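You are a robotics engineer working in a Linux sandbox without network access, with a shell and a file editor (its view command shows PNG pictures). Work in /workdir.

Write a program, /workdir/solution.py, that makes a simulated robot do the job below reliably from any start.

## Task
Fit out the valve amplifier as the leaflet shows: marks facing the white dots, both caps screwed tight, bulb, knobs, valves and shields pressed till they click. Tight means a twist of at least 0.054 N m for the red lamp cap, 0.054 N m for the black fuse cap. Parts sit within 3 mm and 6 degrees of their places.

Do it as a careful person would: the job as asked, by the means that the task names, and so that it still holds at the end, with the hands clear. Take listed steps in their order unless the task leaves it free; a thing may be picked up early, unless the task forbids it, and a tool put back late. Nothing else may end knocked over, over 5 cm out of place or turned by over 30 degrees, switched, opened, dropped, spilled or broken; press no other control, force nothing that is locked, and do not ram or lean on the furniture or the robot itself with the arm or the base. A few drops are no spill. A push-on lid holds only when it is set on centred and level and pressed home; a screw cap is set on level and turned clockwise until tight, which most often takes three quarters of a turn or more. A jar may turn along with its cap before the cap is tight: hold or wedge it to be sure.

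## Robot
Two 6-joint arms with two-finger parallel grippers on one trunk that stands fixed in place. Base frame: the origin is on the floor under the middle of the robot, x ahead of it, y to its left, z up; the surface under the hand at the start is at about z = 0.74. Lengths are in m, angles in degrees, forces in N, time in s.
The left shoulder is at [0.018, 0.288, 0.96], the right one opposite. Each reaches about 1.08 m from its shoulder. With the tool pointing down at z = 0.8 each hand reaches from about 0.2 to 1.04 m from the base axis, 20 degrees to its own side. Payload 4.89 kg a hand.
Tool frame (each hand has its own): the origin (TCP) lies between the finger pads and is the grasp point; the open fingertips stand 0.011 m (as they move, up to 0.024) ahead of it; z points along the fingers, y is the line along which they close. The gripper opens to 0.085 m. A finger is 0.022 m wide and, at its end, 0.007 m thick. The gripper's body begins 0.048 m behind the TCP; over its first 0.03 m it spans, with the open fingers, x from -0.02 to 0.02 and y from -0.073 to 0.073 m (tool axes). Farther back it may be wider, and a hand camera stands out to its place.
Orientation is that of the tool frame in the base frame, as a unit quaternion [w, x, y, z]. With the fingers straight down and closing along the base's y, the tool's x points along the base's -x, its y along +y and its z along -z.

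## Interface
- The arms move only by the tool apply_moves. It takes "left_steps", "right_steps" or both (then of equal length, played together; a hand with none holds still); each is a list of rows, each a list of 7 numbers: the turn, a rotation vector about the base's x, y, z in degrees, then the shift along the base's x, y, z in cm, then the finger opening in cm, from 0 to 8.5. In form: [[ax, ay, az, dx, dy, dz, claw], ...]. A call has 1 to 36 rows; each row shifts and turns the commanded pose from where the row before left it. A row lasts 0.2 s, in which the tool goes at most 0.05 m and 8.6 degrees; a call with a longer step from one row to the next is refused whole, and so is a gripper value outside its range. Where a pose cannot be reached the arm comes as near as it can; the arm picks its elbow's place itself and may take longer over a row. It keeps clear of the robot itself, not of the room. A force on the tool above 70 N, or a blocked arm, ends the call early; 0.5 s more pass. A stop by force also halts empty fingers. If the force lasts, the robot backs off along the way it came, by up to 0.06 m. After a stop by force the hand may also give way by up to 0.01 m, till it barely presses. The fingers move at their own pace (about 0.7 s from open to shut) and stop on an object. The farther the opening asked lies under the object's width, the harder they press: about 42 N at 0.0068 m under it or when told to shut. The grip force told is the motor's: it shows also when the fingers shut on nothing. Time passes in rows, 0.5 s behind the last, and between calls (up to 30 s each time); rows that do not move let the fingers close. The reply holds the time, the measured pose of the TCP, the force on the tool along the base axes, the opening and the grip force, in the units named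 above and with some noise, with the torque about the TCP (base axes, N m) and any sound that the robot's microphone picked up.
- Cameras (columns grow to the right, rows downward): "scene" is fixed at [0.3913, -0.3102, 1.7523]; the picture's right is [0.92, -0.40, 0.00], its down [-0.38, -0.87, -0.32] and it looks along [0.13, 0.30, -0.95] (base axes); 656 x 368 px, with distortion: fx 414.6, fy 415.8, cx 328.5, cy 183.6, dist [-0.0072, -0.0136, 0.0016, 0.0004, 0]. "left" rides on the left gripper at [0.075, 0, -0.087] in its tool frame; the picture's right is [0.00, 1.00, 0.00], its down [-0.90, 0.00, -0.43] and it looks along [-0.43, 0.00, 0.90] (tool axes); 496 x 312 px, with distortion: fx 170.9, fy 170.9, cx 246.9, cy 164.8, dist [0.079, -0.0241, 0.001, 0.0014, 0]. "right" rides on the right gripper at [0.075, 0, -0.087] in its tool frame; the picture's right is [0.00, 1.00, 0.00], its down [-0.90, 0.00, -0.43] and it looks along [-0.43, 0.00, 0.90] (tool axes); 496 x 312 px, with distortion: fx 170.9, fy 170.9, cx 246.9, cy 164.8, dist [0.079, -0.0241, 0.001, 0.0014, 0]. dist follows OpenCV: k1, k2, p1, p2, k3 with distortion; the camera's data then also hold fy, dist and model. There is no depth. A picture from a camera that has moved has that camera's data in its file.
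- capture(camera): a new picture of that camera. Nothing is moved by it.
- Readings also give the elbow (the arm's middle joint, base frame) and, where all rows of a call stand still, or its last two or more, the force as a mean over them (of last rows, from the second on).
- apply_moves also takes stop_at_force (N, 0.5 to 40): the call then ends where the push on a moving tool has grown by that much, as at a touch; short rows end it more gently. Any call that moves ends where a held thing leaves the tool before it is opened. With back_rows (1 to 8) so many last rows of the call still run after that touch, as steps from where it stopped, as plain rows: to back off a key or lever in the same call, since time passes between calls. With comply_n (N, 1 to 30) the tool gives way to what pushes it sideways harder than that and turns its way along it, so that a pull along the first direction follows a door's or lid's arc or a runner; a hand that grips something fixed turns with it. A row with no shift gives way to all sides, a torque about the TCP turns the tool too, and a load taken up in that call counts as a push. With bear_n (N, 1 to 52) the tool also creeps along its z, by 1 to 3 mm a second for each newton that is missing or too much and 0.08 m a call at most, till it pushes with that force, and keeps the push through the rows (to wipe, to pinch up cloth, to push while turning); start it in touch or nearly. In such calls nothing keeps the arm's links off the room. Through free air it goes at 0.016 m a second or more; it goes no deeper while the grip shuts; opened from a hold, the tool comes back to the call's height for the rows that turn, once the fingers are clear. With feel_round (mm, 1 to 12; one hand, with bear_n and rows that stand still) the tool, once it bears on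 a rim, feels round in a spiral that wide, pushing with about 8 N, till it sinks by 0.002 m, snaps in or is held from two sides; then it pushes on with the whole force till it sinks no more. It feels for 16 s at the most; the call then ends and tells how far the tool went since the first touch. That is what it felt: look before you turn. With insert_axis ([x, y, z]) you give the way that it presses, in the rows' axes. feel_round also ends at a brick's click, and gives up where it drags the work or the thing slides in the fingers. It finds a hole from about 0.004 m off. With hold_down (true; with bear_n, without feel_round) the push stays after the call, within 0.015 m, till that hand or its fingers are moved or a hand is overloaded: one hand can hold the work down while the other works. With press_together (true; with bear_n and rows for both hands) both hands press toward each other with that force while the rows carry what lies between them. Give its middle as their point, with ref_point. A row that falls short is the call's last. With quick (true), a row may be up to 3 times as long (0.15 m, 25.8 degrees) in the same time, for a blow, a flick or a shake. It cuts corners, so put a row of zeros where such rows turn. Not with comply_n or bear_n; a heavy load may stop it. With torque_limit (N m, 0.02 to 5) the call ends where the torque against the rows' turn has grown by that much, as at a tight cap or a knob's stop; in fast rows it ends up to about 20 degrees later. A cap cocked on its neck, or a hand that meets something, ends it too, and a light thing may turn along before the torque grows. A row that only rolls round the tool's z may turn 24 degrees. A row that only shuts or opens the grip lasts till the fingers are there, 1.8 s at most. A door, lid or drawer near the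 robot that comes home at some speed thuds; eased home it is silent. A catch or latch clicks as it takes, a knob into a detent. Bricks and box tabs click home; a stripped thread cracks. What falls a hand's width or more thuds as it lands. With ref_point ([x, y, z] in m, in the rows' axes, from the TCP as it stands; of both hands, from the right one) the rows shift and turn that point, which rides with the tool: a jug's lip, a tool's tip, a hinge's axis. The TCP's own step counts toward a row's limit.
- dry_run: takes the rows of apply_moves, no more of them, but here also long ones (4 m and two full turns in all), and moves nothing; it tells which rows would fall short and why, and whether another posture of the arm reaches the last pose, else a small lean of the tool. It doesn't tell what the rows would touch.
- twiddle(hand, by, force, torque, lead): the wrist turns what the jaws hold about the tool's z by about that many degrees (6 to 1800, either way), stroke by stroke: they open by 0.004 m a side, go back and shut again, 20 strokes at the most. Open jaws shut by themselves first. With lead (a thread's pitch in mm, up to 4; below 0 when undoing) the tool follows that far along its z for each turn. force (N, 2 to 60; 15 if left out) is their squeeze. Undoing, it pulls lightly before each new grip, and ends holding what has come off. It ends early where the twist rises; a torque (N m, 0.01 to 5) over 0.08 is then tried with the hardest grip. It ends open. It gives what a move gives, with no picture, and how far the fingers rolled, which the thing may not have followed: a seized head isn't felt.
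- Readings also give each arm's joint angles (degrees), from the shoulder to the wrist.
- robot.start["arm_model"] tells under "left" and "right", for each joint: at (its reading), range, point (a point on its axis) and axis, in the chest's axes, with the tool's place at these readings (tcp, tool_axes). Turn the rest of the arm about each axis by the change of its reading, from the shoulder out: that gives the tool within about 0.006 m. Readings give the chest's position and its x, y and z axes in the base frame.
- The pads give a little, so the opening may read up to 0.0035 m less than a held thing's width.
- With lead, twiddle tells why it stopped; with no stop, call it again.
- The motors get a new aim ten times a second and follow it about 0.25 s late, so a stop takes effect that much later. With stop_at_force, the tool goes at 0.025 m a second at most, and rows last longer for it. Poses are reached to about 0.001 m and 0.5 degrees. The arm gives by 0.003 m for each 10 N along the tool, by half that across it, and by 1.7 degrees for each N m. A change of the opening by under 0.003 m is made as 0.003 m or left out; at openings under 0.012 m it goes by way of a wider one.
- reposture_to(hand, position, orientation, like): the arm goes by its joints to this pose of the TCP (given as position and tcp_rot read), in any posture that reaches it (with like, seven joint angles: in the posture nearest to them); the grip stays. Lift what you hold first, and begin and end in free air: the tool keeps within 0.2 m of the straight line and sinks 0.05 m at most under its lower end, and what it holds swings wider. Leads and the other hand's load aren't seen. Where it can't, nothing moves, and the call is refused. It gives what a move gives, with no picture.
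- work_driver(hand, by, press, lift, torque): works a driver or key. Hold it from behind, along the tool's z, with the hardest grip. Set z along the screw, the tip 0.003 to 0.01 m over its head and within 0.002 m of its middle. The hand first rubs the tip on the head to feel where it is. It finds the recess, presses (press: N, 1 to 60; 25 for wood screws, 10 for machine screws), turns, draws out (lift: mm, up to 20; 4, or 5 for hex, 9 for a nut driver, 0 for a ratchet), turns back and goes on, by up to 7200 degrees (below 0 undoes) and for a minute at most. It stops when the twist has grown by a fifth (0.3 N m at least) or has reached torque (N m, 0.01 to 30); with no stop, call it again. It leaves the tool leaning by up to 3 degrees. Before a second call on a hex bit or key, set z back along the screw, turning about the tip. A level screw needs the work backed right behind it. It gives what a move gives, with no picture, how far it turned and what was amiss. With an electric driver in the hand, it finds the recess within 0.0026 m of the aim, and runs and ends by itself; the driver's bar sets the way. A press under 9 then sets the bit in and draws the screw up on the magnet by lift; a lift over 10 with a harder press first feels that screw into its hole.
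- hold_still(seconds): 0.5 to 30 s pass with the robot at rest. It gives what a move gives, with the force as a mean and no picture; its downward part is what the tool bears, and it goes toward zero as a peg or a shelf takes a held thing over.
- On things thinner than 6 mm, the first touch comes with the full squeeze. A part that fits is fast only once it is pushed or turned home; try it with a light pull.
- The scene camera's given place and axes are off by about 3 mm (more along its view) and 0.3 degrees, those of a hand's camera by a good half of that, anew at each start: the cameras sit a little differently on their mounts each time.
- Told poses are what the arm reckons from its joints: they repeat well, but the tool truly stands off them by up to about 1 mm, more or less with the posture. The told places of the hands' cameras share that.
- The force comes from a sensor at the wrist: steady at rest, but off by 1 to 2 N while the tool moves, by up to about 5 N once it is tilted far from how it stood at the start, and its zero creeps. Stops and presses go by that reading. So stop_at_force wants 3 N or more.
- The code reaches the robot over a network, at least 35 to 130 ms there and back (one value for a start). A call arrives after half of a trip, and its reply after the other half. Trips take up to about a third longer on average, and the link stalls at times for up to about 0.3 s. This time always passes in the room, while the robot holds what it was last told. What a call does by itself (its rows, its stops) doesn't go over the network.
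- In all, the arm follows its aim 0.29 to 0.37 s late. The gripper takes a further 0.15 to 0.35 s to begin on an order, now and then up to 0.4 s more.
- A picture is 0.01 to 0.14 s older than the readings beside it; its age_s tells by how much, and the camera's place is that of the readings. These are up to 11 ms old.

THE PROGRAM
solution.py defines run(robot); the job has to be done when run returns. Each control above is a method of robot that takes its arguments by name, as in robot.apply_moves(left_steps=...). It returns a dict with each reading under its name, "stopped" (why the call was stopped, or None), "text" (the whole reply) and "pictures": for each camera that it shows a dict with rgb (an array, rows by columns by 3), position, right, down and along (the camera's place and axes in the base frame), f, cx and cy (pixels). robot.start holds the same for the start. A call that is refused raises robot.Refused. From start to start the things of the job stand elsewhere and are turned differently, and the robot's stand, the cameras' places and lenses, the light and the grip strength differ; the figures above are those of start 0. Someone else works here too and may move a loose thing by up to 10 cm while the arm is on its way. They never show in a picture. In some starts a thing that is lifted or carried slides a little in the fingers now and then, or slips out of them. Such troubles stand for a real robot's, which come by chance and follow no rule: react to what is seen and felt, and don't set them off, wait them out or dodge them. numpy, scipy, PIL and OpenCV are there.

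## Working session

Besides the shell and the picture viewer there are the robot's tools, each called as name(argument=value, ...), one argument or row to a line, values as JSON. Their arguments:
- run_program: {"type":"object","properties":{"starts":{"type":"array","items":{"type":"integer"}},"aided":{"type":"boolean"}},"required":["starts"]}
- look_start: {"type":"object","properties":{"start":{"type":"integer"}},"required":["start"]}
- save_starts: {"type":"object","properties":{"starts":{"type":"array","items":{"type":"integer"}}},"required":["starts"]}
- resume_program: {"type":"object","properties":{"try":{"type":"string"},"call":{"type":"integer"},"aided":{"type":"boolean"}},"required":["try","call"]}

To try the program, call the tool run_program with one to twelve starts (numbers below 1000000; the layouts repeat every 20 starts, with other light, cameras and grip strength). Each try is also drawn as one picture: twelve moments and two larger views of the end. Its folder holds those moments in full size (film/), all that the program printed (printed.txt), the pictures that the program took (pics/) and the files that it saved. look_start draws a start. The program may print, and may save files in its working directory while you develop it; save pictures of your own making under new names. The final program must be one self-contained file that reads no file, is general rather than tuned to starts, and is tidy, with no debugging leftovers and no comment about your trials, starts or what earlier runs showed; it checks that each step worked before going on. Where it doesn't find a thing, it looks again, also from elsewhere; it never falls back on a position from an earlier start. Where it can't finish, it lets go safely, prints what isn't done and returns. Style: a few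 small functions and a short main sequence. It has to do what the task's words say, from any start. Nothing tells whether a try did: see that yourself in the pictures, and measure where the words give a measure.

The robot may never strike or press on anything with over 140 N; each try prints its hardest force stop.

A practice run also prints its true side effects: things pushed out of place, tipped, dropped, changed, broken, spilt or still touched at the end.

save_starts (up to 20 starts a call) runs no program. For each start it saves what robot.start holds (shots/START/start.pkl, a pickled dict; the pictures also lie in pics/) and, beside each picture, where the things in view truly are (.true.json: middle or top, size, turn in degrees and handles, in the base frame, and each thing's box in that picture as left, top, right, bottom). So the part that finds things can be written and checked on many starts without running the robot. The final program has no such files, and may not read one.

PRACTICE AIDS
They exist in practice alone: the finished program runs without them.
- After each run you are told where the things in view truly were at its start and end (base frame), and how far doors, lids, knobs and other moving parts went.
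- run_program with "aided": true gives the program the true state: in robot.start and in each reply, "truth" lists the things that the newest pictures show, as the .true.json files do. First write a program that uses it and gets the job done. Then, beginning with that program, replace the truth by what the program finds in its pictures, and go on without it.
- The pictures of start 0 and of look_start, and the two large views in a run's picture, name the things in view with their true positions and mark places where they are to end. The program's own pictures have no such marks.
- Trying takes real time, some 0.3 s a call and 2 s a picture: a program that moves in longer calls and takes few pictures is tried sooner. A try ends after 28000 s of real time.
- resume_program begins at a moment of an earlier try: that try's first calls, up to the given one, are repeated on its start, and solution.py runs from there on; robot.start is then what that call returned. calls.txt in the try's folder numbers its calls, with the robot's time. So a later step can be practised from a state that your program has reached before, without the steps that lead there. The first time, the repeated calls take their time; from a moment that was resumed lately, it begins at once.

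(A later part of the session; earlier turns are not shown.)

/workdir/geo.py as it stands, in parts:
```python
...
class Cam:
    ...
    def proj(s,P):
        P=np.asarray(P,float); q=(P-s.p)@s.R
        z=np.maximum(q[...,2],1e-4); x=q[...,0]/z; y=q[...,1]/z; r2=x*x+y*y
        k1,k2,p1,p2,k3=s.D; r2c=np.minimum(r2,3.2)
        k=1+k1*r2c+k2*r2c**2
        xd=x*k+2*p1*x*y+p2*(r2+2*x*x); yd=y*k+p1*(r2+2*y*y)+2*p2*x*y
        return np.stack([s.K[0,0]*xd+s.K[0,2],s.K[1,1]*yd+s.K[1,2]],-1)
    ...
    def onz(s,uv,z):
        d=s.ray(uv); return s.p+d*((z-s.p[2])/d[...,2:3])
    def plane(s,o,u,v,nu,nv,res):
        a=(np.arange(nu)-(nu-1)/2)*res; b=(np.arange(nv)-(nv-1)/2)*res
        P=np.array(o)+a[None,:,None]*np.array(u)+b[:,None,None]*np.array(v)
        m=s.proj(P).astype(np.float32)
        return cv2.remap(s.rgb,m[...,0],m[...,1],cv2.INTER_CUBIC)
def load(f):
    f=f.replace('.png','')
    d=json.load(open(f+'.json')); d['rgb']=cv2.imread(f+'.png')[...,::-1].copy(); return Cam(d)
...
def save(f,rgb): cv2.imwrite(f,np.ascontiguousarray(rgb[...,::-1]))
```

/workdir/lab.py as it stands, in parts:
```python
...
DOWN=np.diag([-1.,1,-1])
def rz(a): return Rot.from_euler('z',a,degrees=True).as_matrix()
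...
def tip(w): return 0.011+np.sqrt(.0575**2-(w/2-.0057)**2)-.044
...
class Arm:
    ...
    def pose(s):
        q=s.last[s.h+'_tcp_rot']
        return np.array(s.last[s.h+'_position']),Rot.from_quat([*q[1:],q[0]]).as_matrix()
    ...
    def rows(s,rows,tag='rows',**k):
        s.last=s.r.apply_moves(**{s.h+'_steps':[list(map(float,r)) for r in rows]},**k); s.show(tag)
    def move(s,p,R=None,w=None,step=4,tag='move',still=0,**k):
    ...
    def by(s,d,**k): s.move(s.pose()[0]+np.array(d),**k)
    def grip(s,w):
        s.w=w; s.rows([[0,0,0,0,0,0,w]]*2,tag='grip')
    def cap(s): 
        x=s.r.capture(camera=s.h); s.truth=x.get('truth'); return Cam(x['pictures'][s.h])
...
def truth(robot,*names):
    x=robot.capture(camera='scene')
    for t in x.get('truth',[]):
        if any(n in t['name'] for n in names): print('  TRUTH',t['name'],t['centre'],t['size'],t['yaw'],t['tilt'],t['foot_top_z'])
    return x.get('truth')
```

View /workdir/v/a.png

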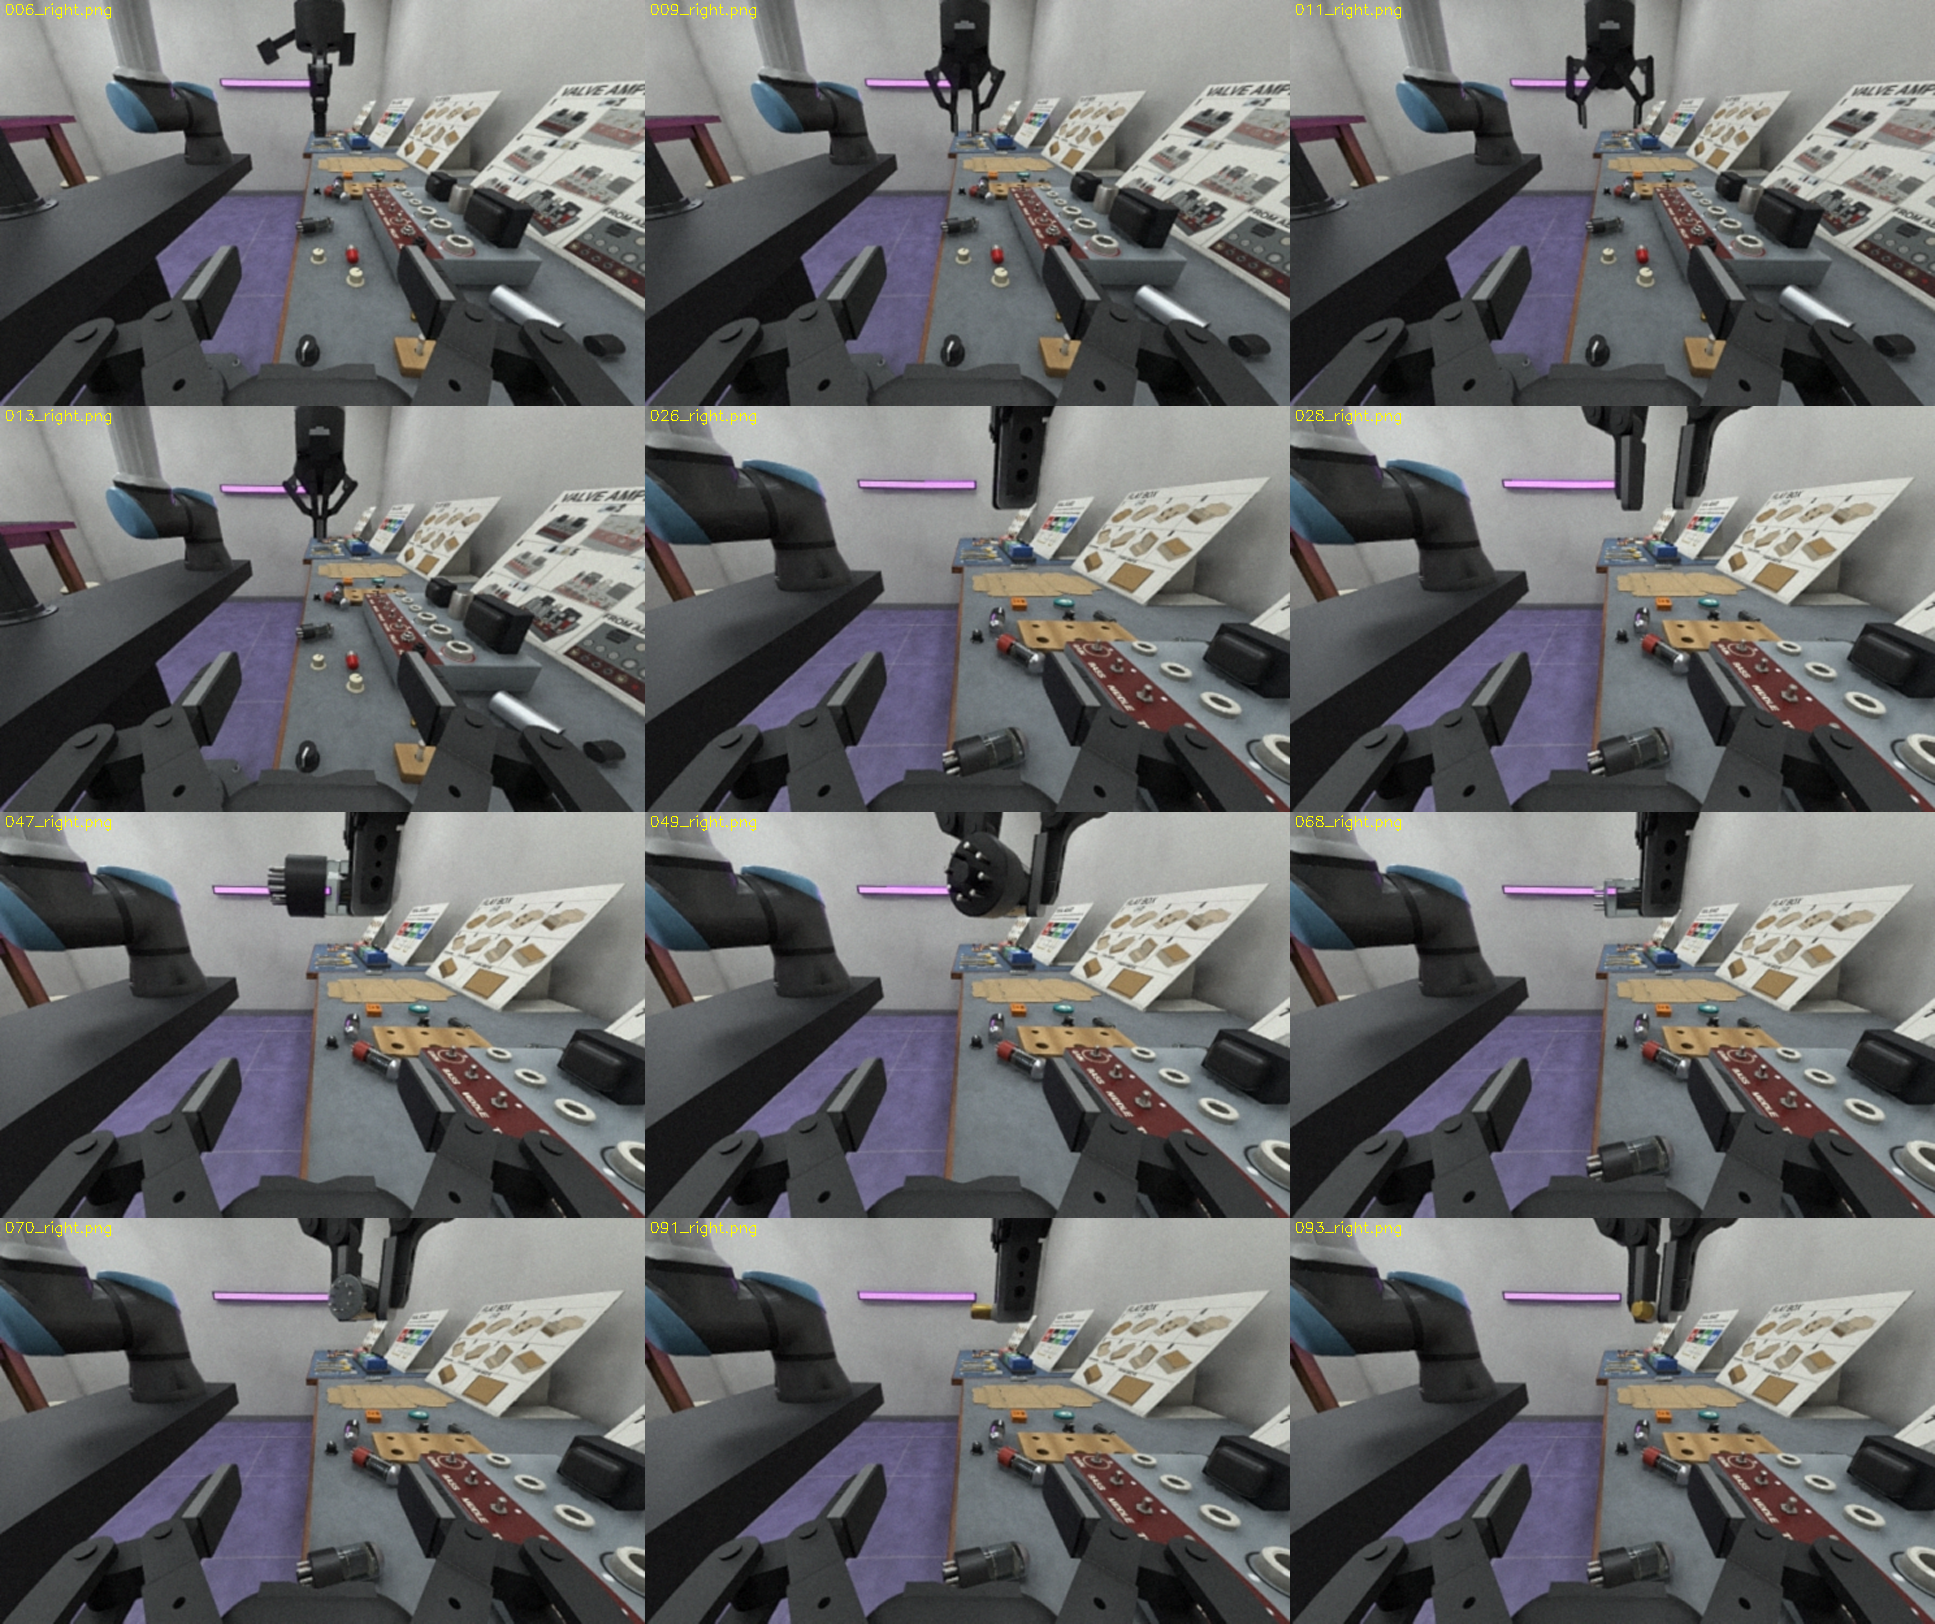

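View /workdir/v/b.png

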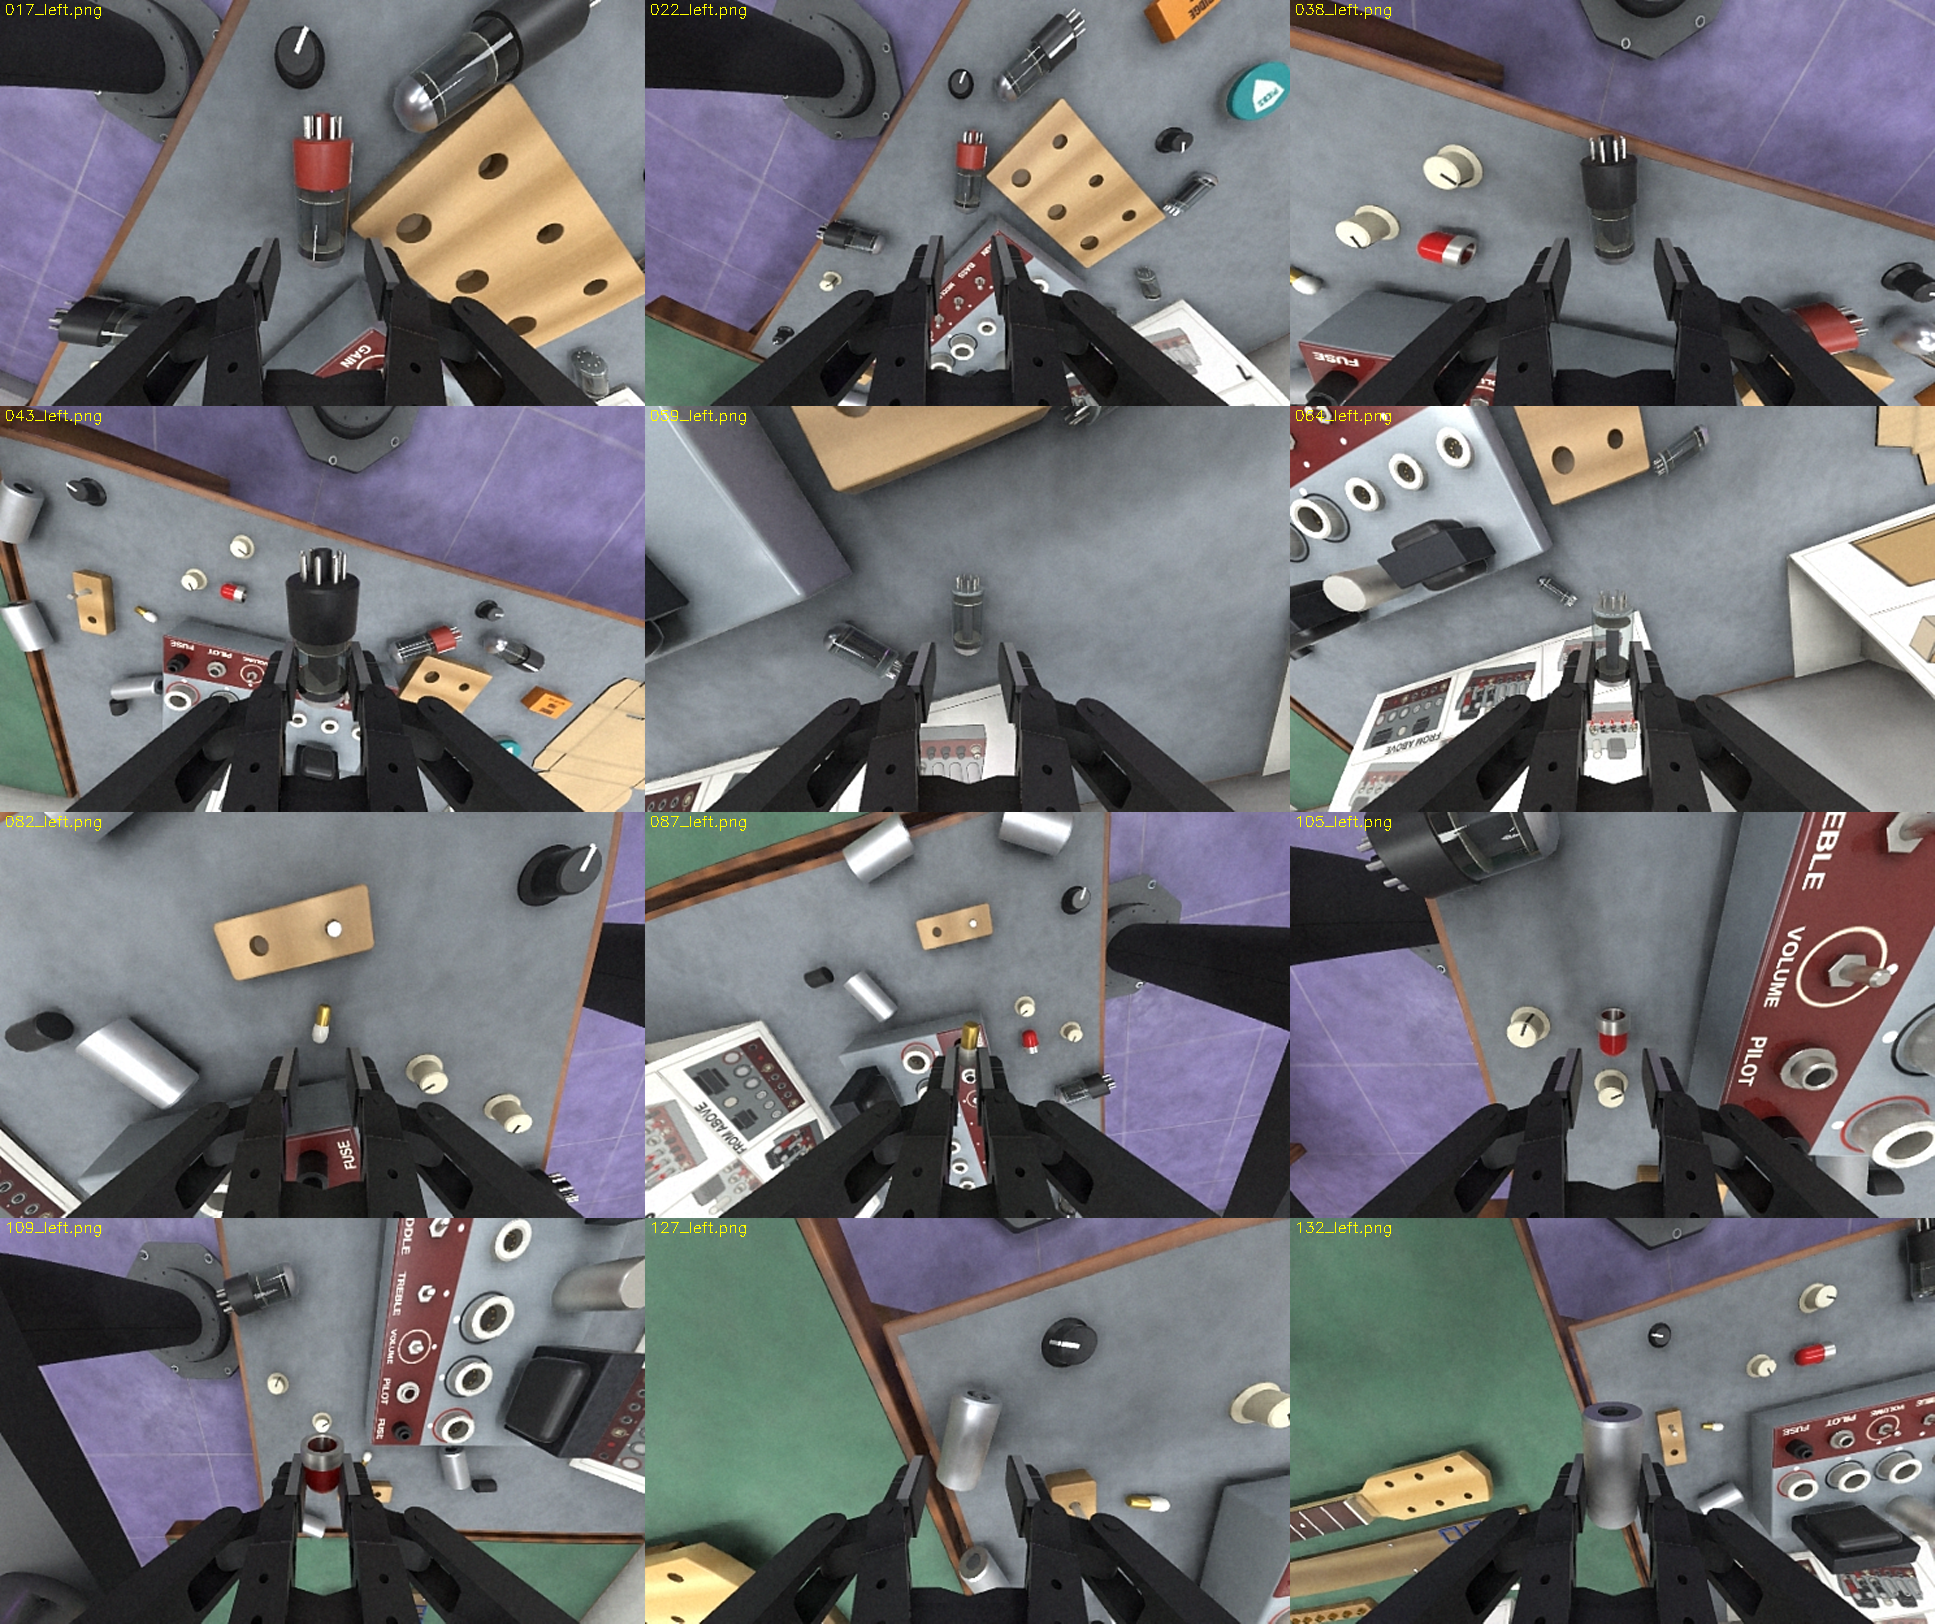

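```bash
cd /workdir; cat > t2.py <<'E'
from geo import *
import json,glob
L=[]
for i in range(20):
    for h in ('left','right'):
        c=load(f'shots/{i}/pics/000_{h}')
        for t in json.load(open(f'shots/{i}/pics/000_{h}.true.json'))['things']:
            if t['name'] in('power valve','rectifier valve') and 'box' in t and np.linalg.norm(c.p-t['centre'])<0.47:
                uv=c.proj(np.array(t['centre']))
                if 20<uv[0]<476 and 20<uv[1]<190: L.append(c.plane(t['centre'],[0,-1,0],[-1,0,0],200,200,0.00055))
print(len(L))
while len(L)%8: L.append(L[0]*0)
top=np.vstack([np.hstack(L[j:j+8]) for j in range(0,min(len(L),32),8)])
P='runs/005_start0/pics/'
def crop(f,x,y): return cv2.resize(cv2.imread(P+f+'.png')[y:y+100,x:x+100,::-1],None,fx=4,fy=4,interpolation=cv2.INTER_CUBIC)
g=lambda a:(255*(a/255.)**0.6).astype(np.uint8)
b=np.hstack([g(crop('047_right',200,10)),g(crop('049_right',220,0)),g(crop('043_left',200,100)),g(crop('017_left',200,80))])
save('v/a.png',np.vstack([top,b]))
E
python3 t2.py
```

```text
37
```

View /workdir/v/a.png

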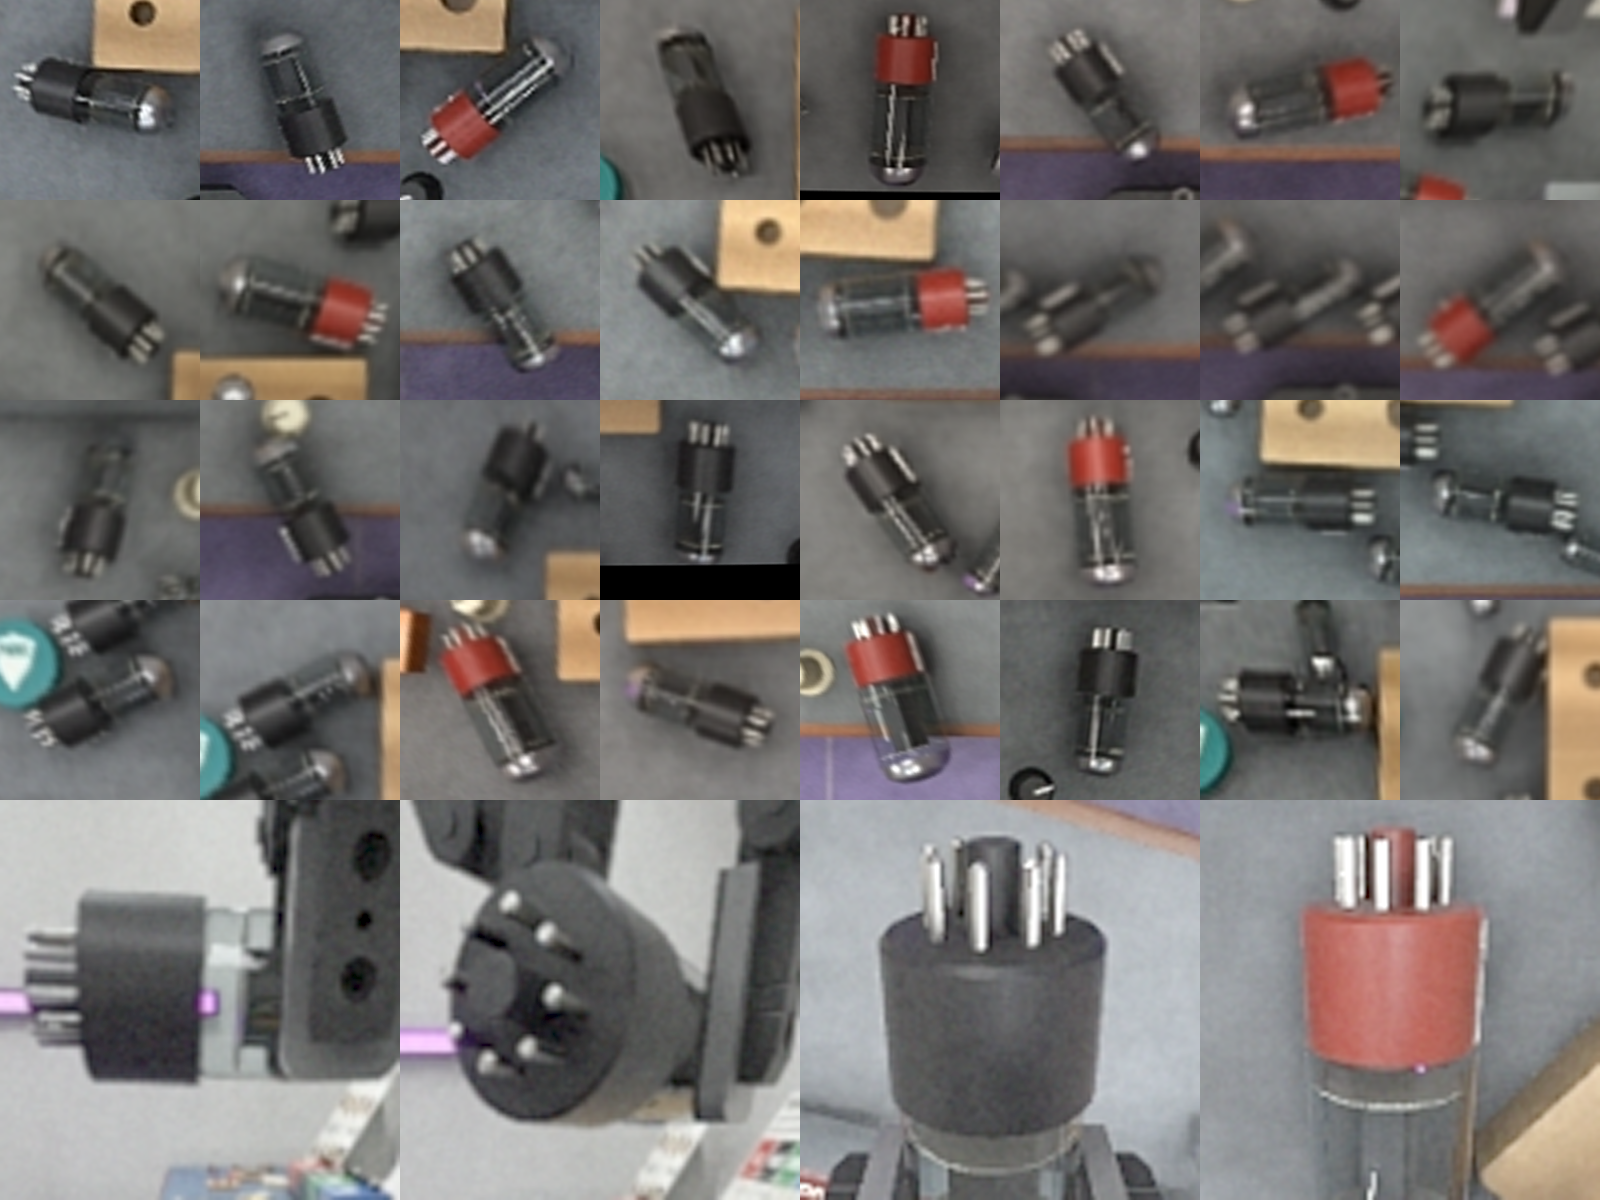

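```bash
cd /workdir
cat > t3.py <<'E'
from geo import *
import glob,copy
from scipy.spatial.transform import Rotation as Rot
h=np.load('he0_left.npy')
def L(f):
    c=load(f)
    if 'left' in f: c.p=c.p+c.R@h[:3]; c.R=c.R@Rot.from_rotvec(h[3:6]).as_matrix()
    return c
P='runs/005_start0/pics/'
g=lambda a:(255*(a/255.)**0.6).astype(np.uint8)
def grid(im,step):
    im=g(im); H,W=im.shape[:2]
    for k in range(-30,31):
        x=int(W/2+k*step); y=int(H/2+k*step)
        col=(255,0,0) if k==0 else (0,255,0)
        if 0<=x<W: im[::5,x]=col
        if 0<=y<H: im[y,::5]=col
    return im
def part(f,c,a,n=500,m=250):
    a=np.radians(a); u=np.array([np.cos(a),np.sin(a),0]); v=np.array([np.sin(a),-np.cos(a),0])
    return grid(L(f).plane(c,u,v,n,m,0.0002),50)
c=L(P+'082_left'); print(c.onz(np.array([31.,168]),0.749))
r1=np.hstack([part(P+'017_left',(0.494,0.195,0.7565),-51),part(P+'038_left',(0.44,0.018,0.756),16),part(P+'059_left',(0.789,0.214,0.7505),-21)])
r2=np.hstack([part(P+'082_left',(0.567,-0.186,0.7455),76,250),part('runs/003_start0/pics/026_left',(0.503,-0.08,0.75),-90,250),part(P+'127_left',(0.475,-0.303,0.7545),-15),part(P+'082_left',(0.70,-0.258,0.749),0,250),part('runs/003_start0/pics/009_left',(0.70,-0.258,0.749),0,250)])
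r3=[]
for f in ('006','009','011'):
    r3.append(grid(L(P+f+'_right').plane((0.45,0.05,1.02),(1,0,0),(0,0,-1),500,500,0.0005),20))
def side(f,c,n=250):
    k=L(f); d=np.array(c)-k.p; d[2]=0; d/=np.linalg.norm(d); return grid(k.plane(c,(d[1],-d[0],0),(0,0,-1),n,250,0.0002),50)
r4=np.hstack([side(P+'105_left',(0.447,-0.078,0.75)),side(P+'082_left',(0.437,-0.235,0.75)),side('runs/004_start0/pics/030_left',(0.591,-0.0748,0.80)),side('runs/004_start0/pics/030_left',(0.591,-0.1178,0.80)),side('runs/004_start0/pics/034_left',(0.591,0.0942,0.80)),side('runs/004_start0/pics/026_left',(0.547,-0.242,0.76))])
save('v/a.png',np.vstack([r1,r2,r4,np.hstack(r3)]))
E
python3 t3.py
```

```text
[ 0.74191275 -0.22752124  0.749     ]
```

View /workdir/v/a.png

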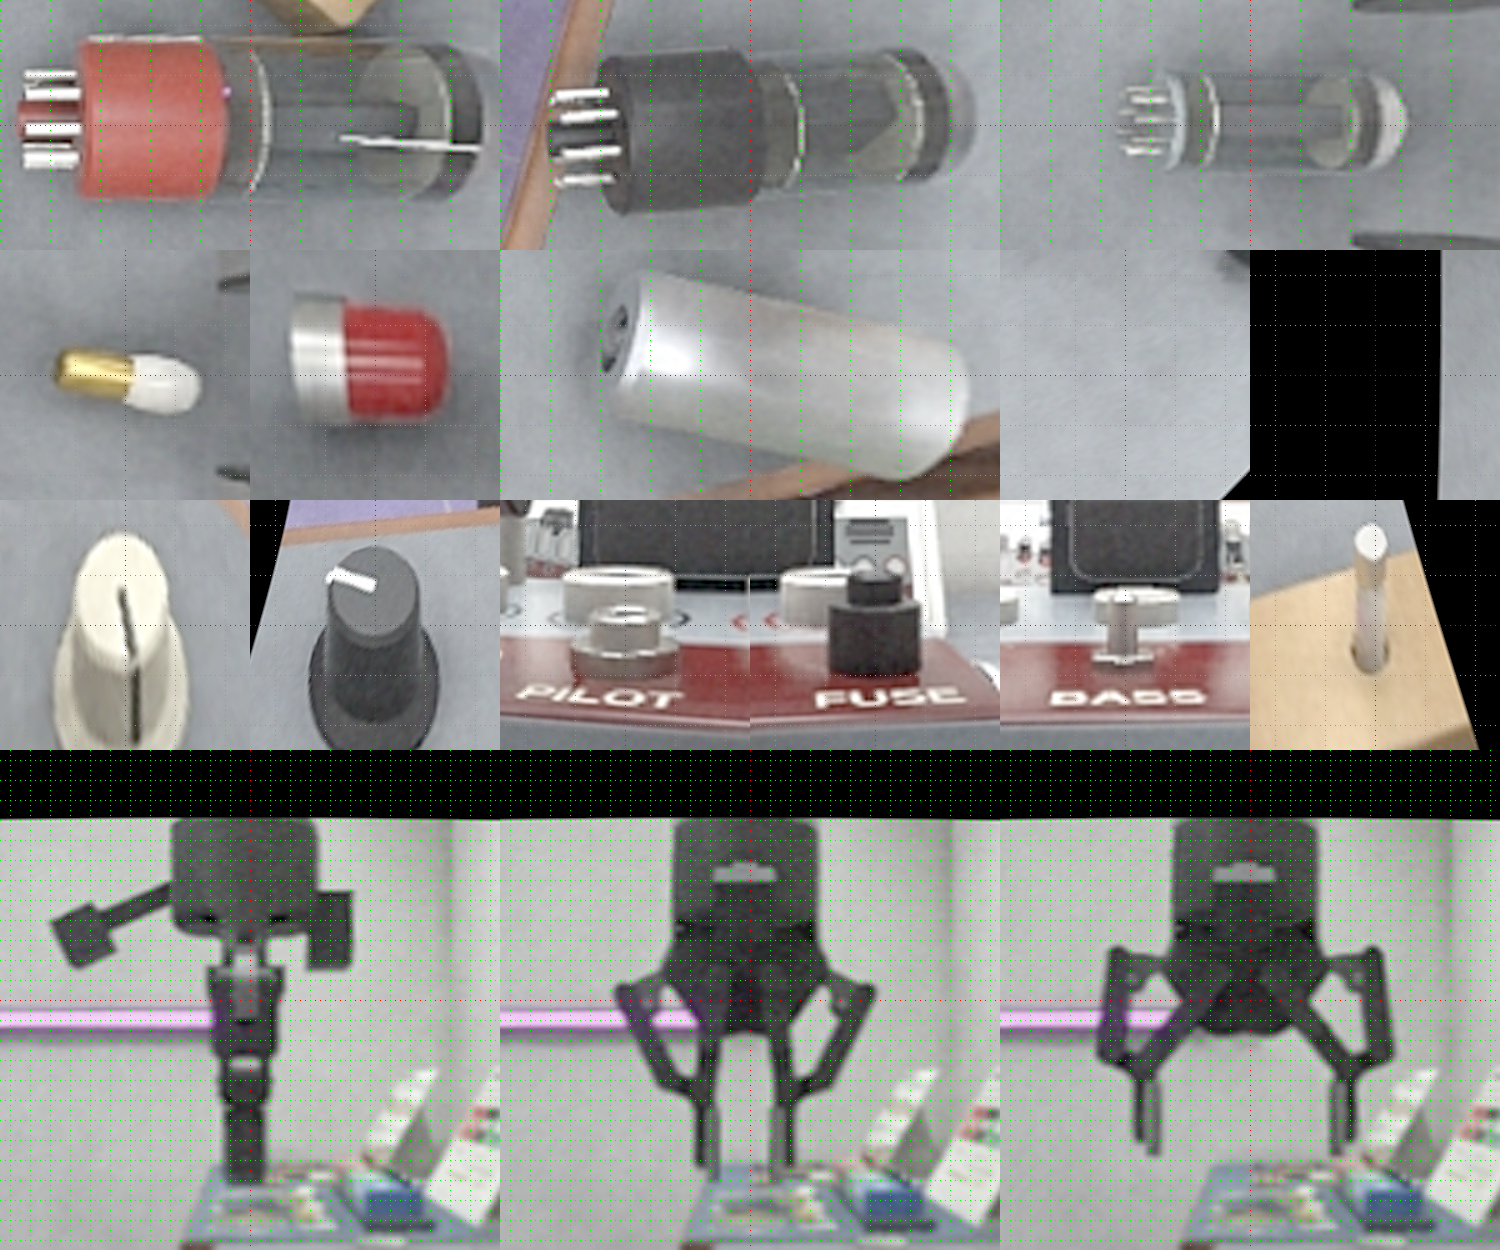

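```bash
cd /workdir
cat >> lab.py <<'E'
import sys
def tolog():
    sys.stdout=open('log.txt','w',buffering=1)
def dirv(a): a=np.radians(a); return np.array([np.cos(a),np.sin(a),0])
UP=np.array([0,0,1.])
def frame(x,z): return np.array([x,np.cross(z,x),z]).T
def pick(A,base,a,rad,sg,th,wo=1.2,sq=0.7):
    """base: xyz of the base end on axis; sg: axial place of the lowest corner/ pad middle. returns base point, axis in tool frame"""
    ax=dirv(a); t=np.radians(th)
    R=frame(-np.cos(t)*ax+np.sin(t)*UP,-np.cos(t)*UP-np.sin(t)*ax)
    c=np.array(base)+ax*sg; c[2]=0.7415
    p=c-R@np.array([-0.011 if th>0 else 0,0,tip(2*rad)])
    A.move(p+[0,0,0.17],R,w=rad*200+wo)
    A.move(p+[0,0,0.03],R); A.cap()
    A.move(p,R,step=0.5,stop_at_force=8)
    A.grip(rad*200-sq)
    p,R=A.pose()
    b=R.T@(np.array(base)-p); b[1]=0
    A.move(p+[0,0,0.15],R); A.cap()
    return b,R.T@ax
def over(A,held,P,yaw=0):
    b,ax=held
    Rp=frame(np.cross([0,1,0],ax),ax)   # part frame in tool
    R=rz(yaw)@frame(np.array([-1.,0,0])*-1,UP)@Rp.T
    return np.array(P)-R@b,R
CH=lambda u,v,z: np.array([0.647+u,0.0102+v,z])
E
cat > solution.py <<'E'
import sys; sys.path.insert(0,'/workdir')
from lab import *
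def press(A,P,z,F=25):
    A.move([*P[:2],z+0.05+0.0243],DOWN,w=0)
    A.move([*P[:2],z+0.005+0.0243],DOWN)
    A.move([*P[:2],z-0.02+0.0243],DOWN,step=0.1,stop_at_force=4,tag='touch')
    for f in (6,10,15,20,25,30):
        A.rows([[0]*6+[0]]*5,tag='bear%d'%f,bear_n=f)
    A.by([0,0,0.05])
def run(robot):
    tolog()
    L=Arm(robot,'left'); Rr=Arm(robot,'right')
    Rr.move([0.35,-0.65,1.05],DOWN)
    print('FUSE')
    p=np.array([0.5475,-0.2415,0.777-0.013+0.0243])
    L.move(p+[0,0,0.12],DOWN,w=2); L.move(p+[0,0,0.02]); L.cap(); L.move(p,step=0.5,stop_at_force=5); L.grip(0); L.by([0,0,0.08]); L.cap()
    P=CH(-.056,-.128,0.8085+0.019+0.0243)
    L.move(P+[0,0,0.02],DOWN); L.move(P+[0,0,0.003]); L.cap()
    L.move(P-[0,0,0.0175],step=0.1,stop_at_force=4,tag='fuse in')
    L.grip(2); L.by([0,0,0.06]); L.cap(); truth(robot,'fuse')
    print('BULB')
    held=pick(L,np.array([0.567,-0.186,0.7450])-dirv(72)*0.0135,72,0.0055,0.021,25)
    p,R=over(L,held,CH(-.056,-.085,0.801)); print(R)
    L.move(p+[0,0,0.06],R); L.move(p+[0,0,0.003],R); L.cap()
    L.move(p-[0,0,0.015],R,step=0.1,stop_at_force=4,tag='bulb in'); print('depth',(p-L.pose()[0])*1e3)
    L.cap(); L.grip(2); L.by([-0.02,0,0.05]); truth(robot,'bulb')
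    press(L,CH(-.056,-.085,0),0.82); L.cap(); truth(robot,'bulb')
    print('FUSECAP')
    L.move([0.7,-0.2,0.95],DOWN,w=4)
    for a in (0,-90,90):
        L.move([0.742,-0.228,0.90],rz(a)@DOWN);L.move([0.742,-0.228,0.80],rz(a)@DOWN); L.cap();L.move([0.742,-0.228,0.90],rz(a)@DOWN)
    print('KNOB')
    p=np.array([0.447,-0.078,0.7445+0.0243])
    R=rz(90)@DOWN
    L.move(p+[0,0,0.15],R,w=3.2); L.move(p+[0,0,0.02],R); c=L.cap()
    L.move(p,R,step=0.5,stop_at_force=5); L.grip(1.1); L.by([0,0,0.1]); L.cap()
    R=rz(90-65)@DOWN
    P=CH(-.056,-.042,0.805+0.0045+0.0243)
    L.move(P+[0,0,0.03],R); L.move(P+[0,0,0.003],R); L.cap()
    L.move(P-[0,0,0.02],R,step=0.1,stop_at_force=4,tag='knob touch')
    for f in (6,10,15,20,25,30):
        L.rows([[0]*6+[1.1]]*5,tag='bear%d'%f,bear_n=f)
    L.grip(3); L.by([0,0,0.06]); L.cap(); truth(robot,'cream')
    print('SMALL')
    held=pick(L,np.array([0.789,0.214,0.7505])-dirv(-21)*0.0265,-21,0.0105,0.038,20)
    p,R=over(L,held,CH(0,.124,0.7973))
    L.move(p+[0,0,0.06],R); L.move(p+[0,0,0.003],R); L.cap()
    L.move(p-[0,0,0.015],R,step=0.1,stop_at_force=4,tag='small in'); print('depth',(p-L.pose()[0])*1e3)
    L.cap(); L.grip(3); L.by([-0.04,0,0.03]); truth(robot,'small'); L.by([0,0,0.05])
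    press(L,CH(0,.124,0),0.85); L.cap(); truth(robot,'small')
    print('SHIELD')
    held=pick(L,np.array([0.686,-0.191,0.7545])-dirv(126)*0.0295,126,0.0145,0.035,0)
    p,R=over(L,held,CH(0,.124,0.845))
    L.move(p+[0,0,0.08],L.pose()[1]); L.move(p+[0,0,0.06],R); L.move(p+[0,0,0.003],R); L.cap()
    L.move(p-[0,0,0.03],R,step=0.2,stop_at_force=4,tag='shield in'); print('depth',(p-L.pose()[0])*1e3)
    L.grip(4); L.by([-0.04,0,0.01]); truth(robot,'shield'); L.by([0,0,0.08])
    press(L,CH(0,.124,0),0.86); L.cap(); truth(robot,'shield')
E
```

```text
(no output)
```

run_program(
  starts=[0],
  aided=true,
)

```text
start 0: the program ran to its end; ended at 186 s after 134 calls; force stops 0; side effects: none; picture: runs/006_start0/film.png
truly, at the start (base frame, m): mains fuse middle [0.547, -0.242, 0.761], turned -92.0 degrees; small valve middle [0.788, 0.139, 0.75], turned -149.0 degrees; valve shield middle [0.475, -0.303, 0.755], turned 75.0 degrees; small valve middle [0.708, 0.316, 0.75], turned 100.0 degrees; valve shield middle [0.686, -0.191, 0.755], turned 36.0 degrees; small valve middle [0.789, 0.214, 0.75], turned -21.0 degrees; valve shield middle [0.617, -0.321, 0.755], turned 116.0 degrees; power valve middle [0.507, 0.294, 0.755], turned -26.0 degrees; power valve middle [0.44, 0.018, 0.756], turned 106.0 degrees; rectifier valve middle [0.494, 0.195, 0.756], turned -141.0 degrees; cream amplifier knob middle [0.447, -0.078, 0.749], turned -25.0 degrees; black amplifier knob middle [0.646, 0.338, 0.749], turned -120.0 degrees; black amplifier knob middle [0.437, -0.235, 0.749], turned 157.0 degrees; black amplifier knob middle [0.44, 0.243, 0.749], turned 11.0 degrees; cream amplifier knob middle [0.502, -0.129, 0.749], turned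 -63.0 degrees; pilot bulb middle [0.567, -0.186, 0.745], turned 166.0 degrees
truly, at the end (base frame, m): mains fuse middle [0.59, -0.118, 0.806], turned -93.0 degrees; small valve middle [0.788, 0.139, 0.75], turned -149.0 degrees; valve shield middle [0.475, -0.303, 0.755], turned 75.0 degrees; small valve middle [0.708, 0.316, 0.75], turned 100.0 degrees; valve shield middle [0.646, 0.134, 0.82], turned 177.0 degrees; small valve middle [0.646, 0.134, 0.818], turned 178.0 degrees; valve shield middle [0.617, -0.321, 0.755], turned 116.0 degrees; power valve middle [0.507, 0.294, 0.755], turned -26.0 degrees; power valve middle [0.44, 0.018, 0.756], turned 106.0 degrees; rectifier valve middle [0.498, 0.19, 0.756], turned -141.0 degrees; cream amplifier knob middle [0.59, -0.032, 0.802], turned -88.0 degrees; black amplifier knob middle [0.646, 0.338, 0.749], turned -120.0 degrees; black amplifier knob middle [0.437, -0.235, 0.749], turned 157.0 degrees; black amplifier knob middle [0.442, 0.243, 0.749], turned 11.0 degrees; cream amplifier knob middle [0.502, -0.129, 0.749], turned -63.0 degrees; pilot bulb middle [0.51, -0.15, 0.745], turned -42.0 degrees
```

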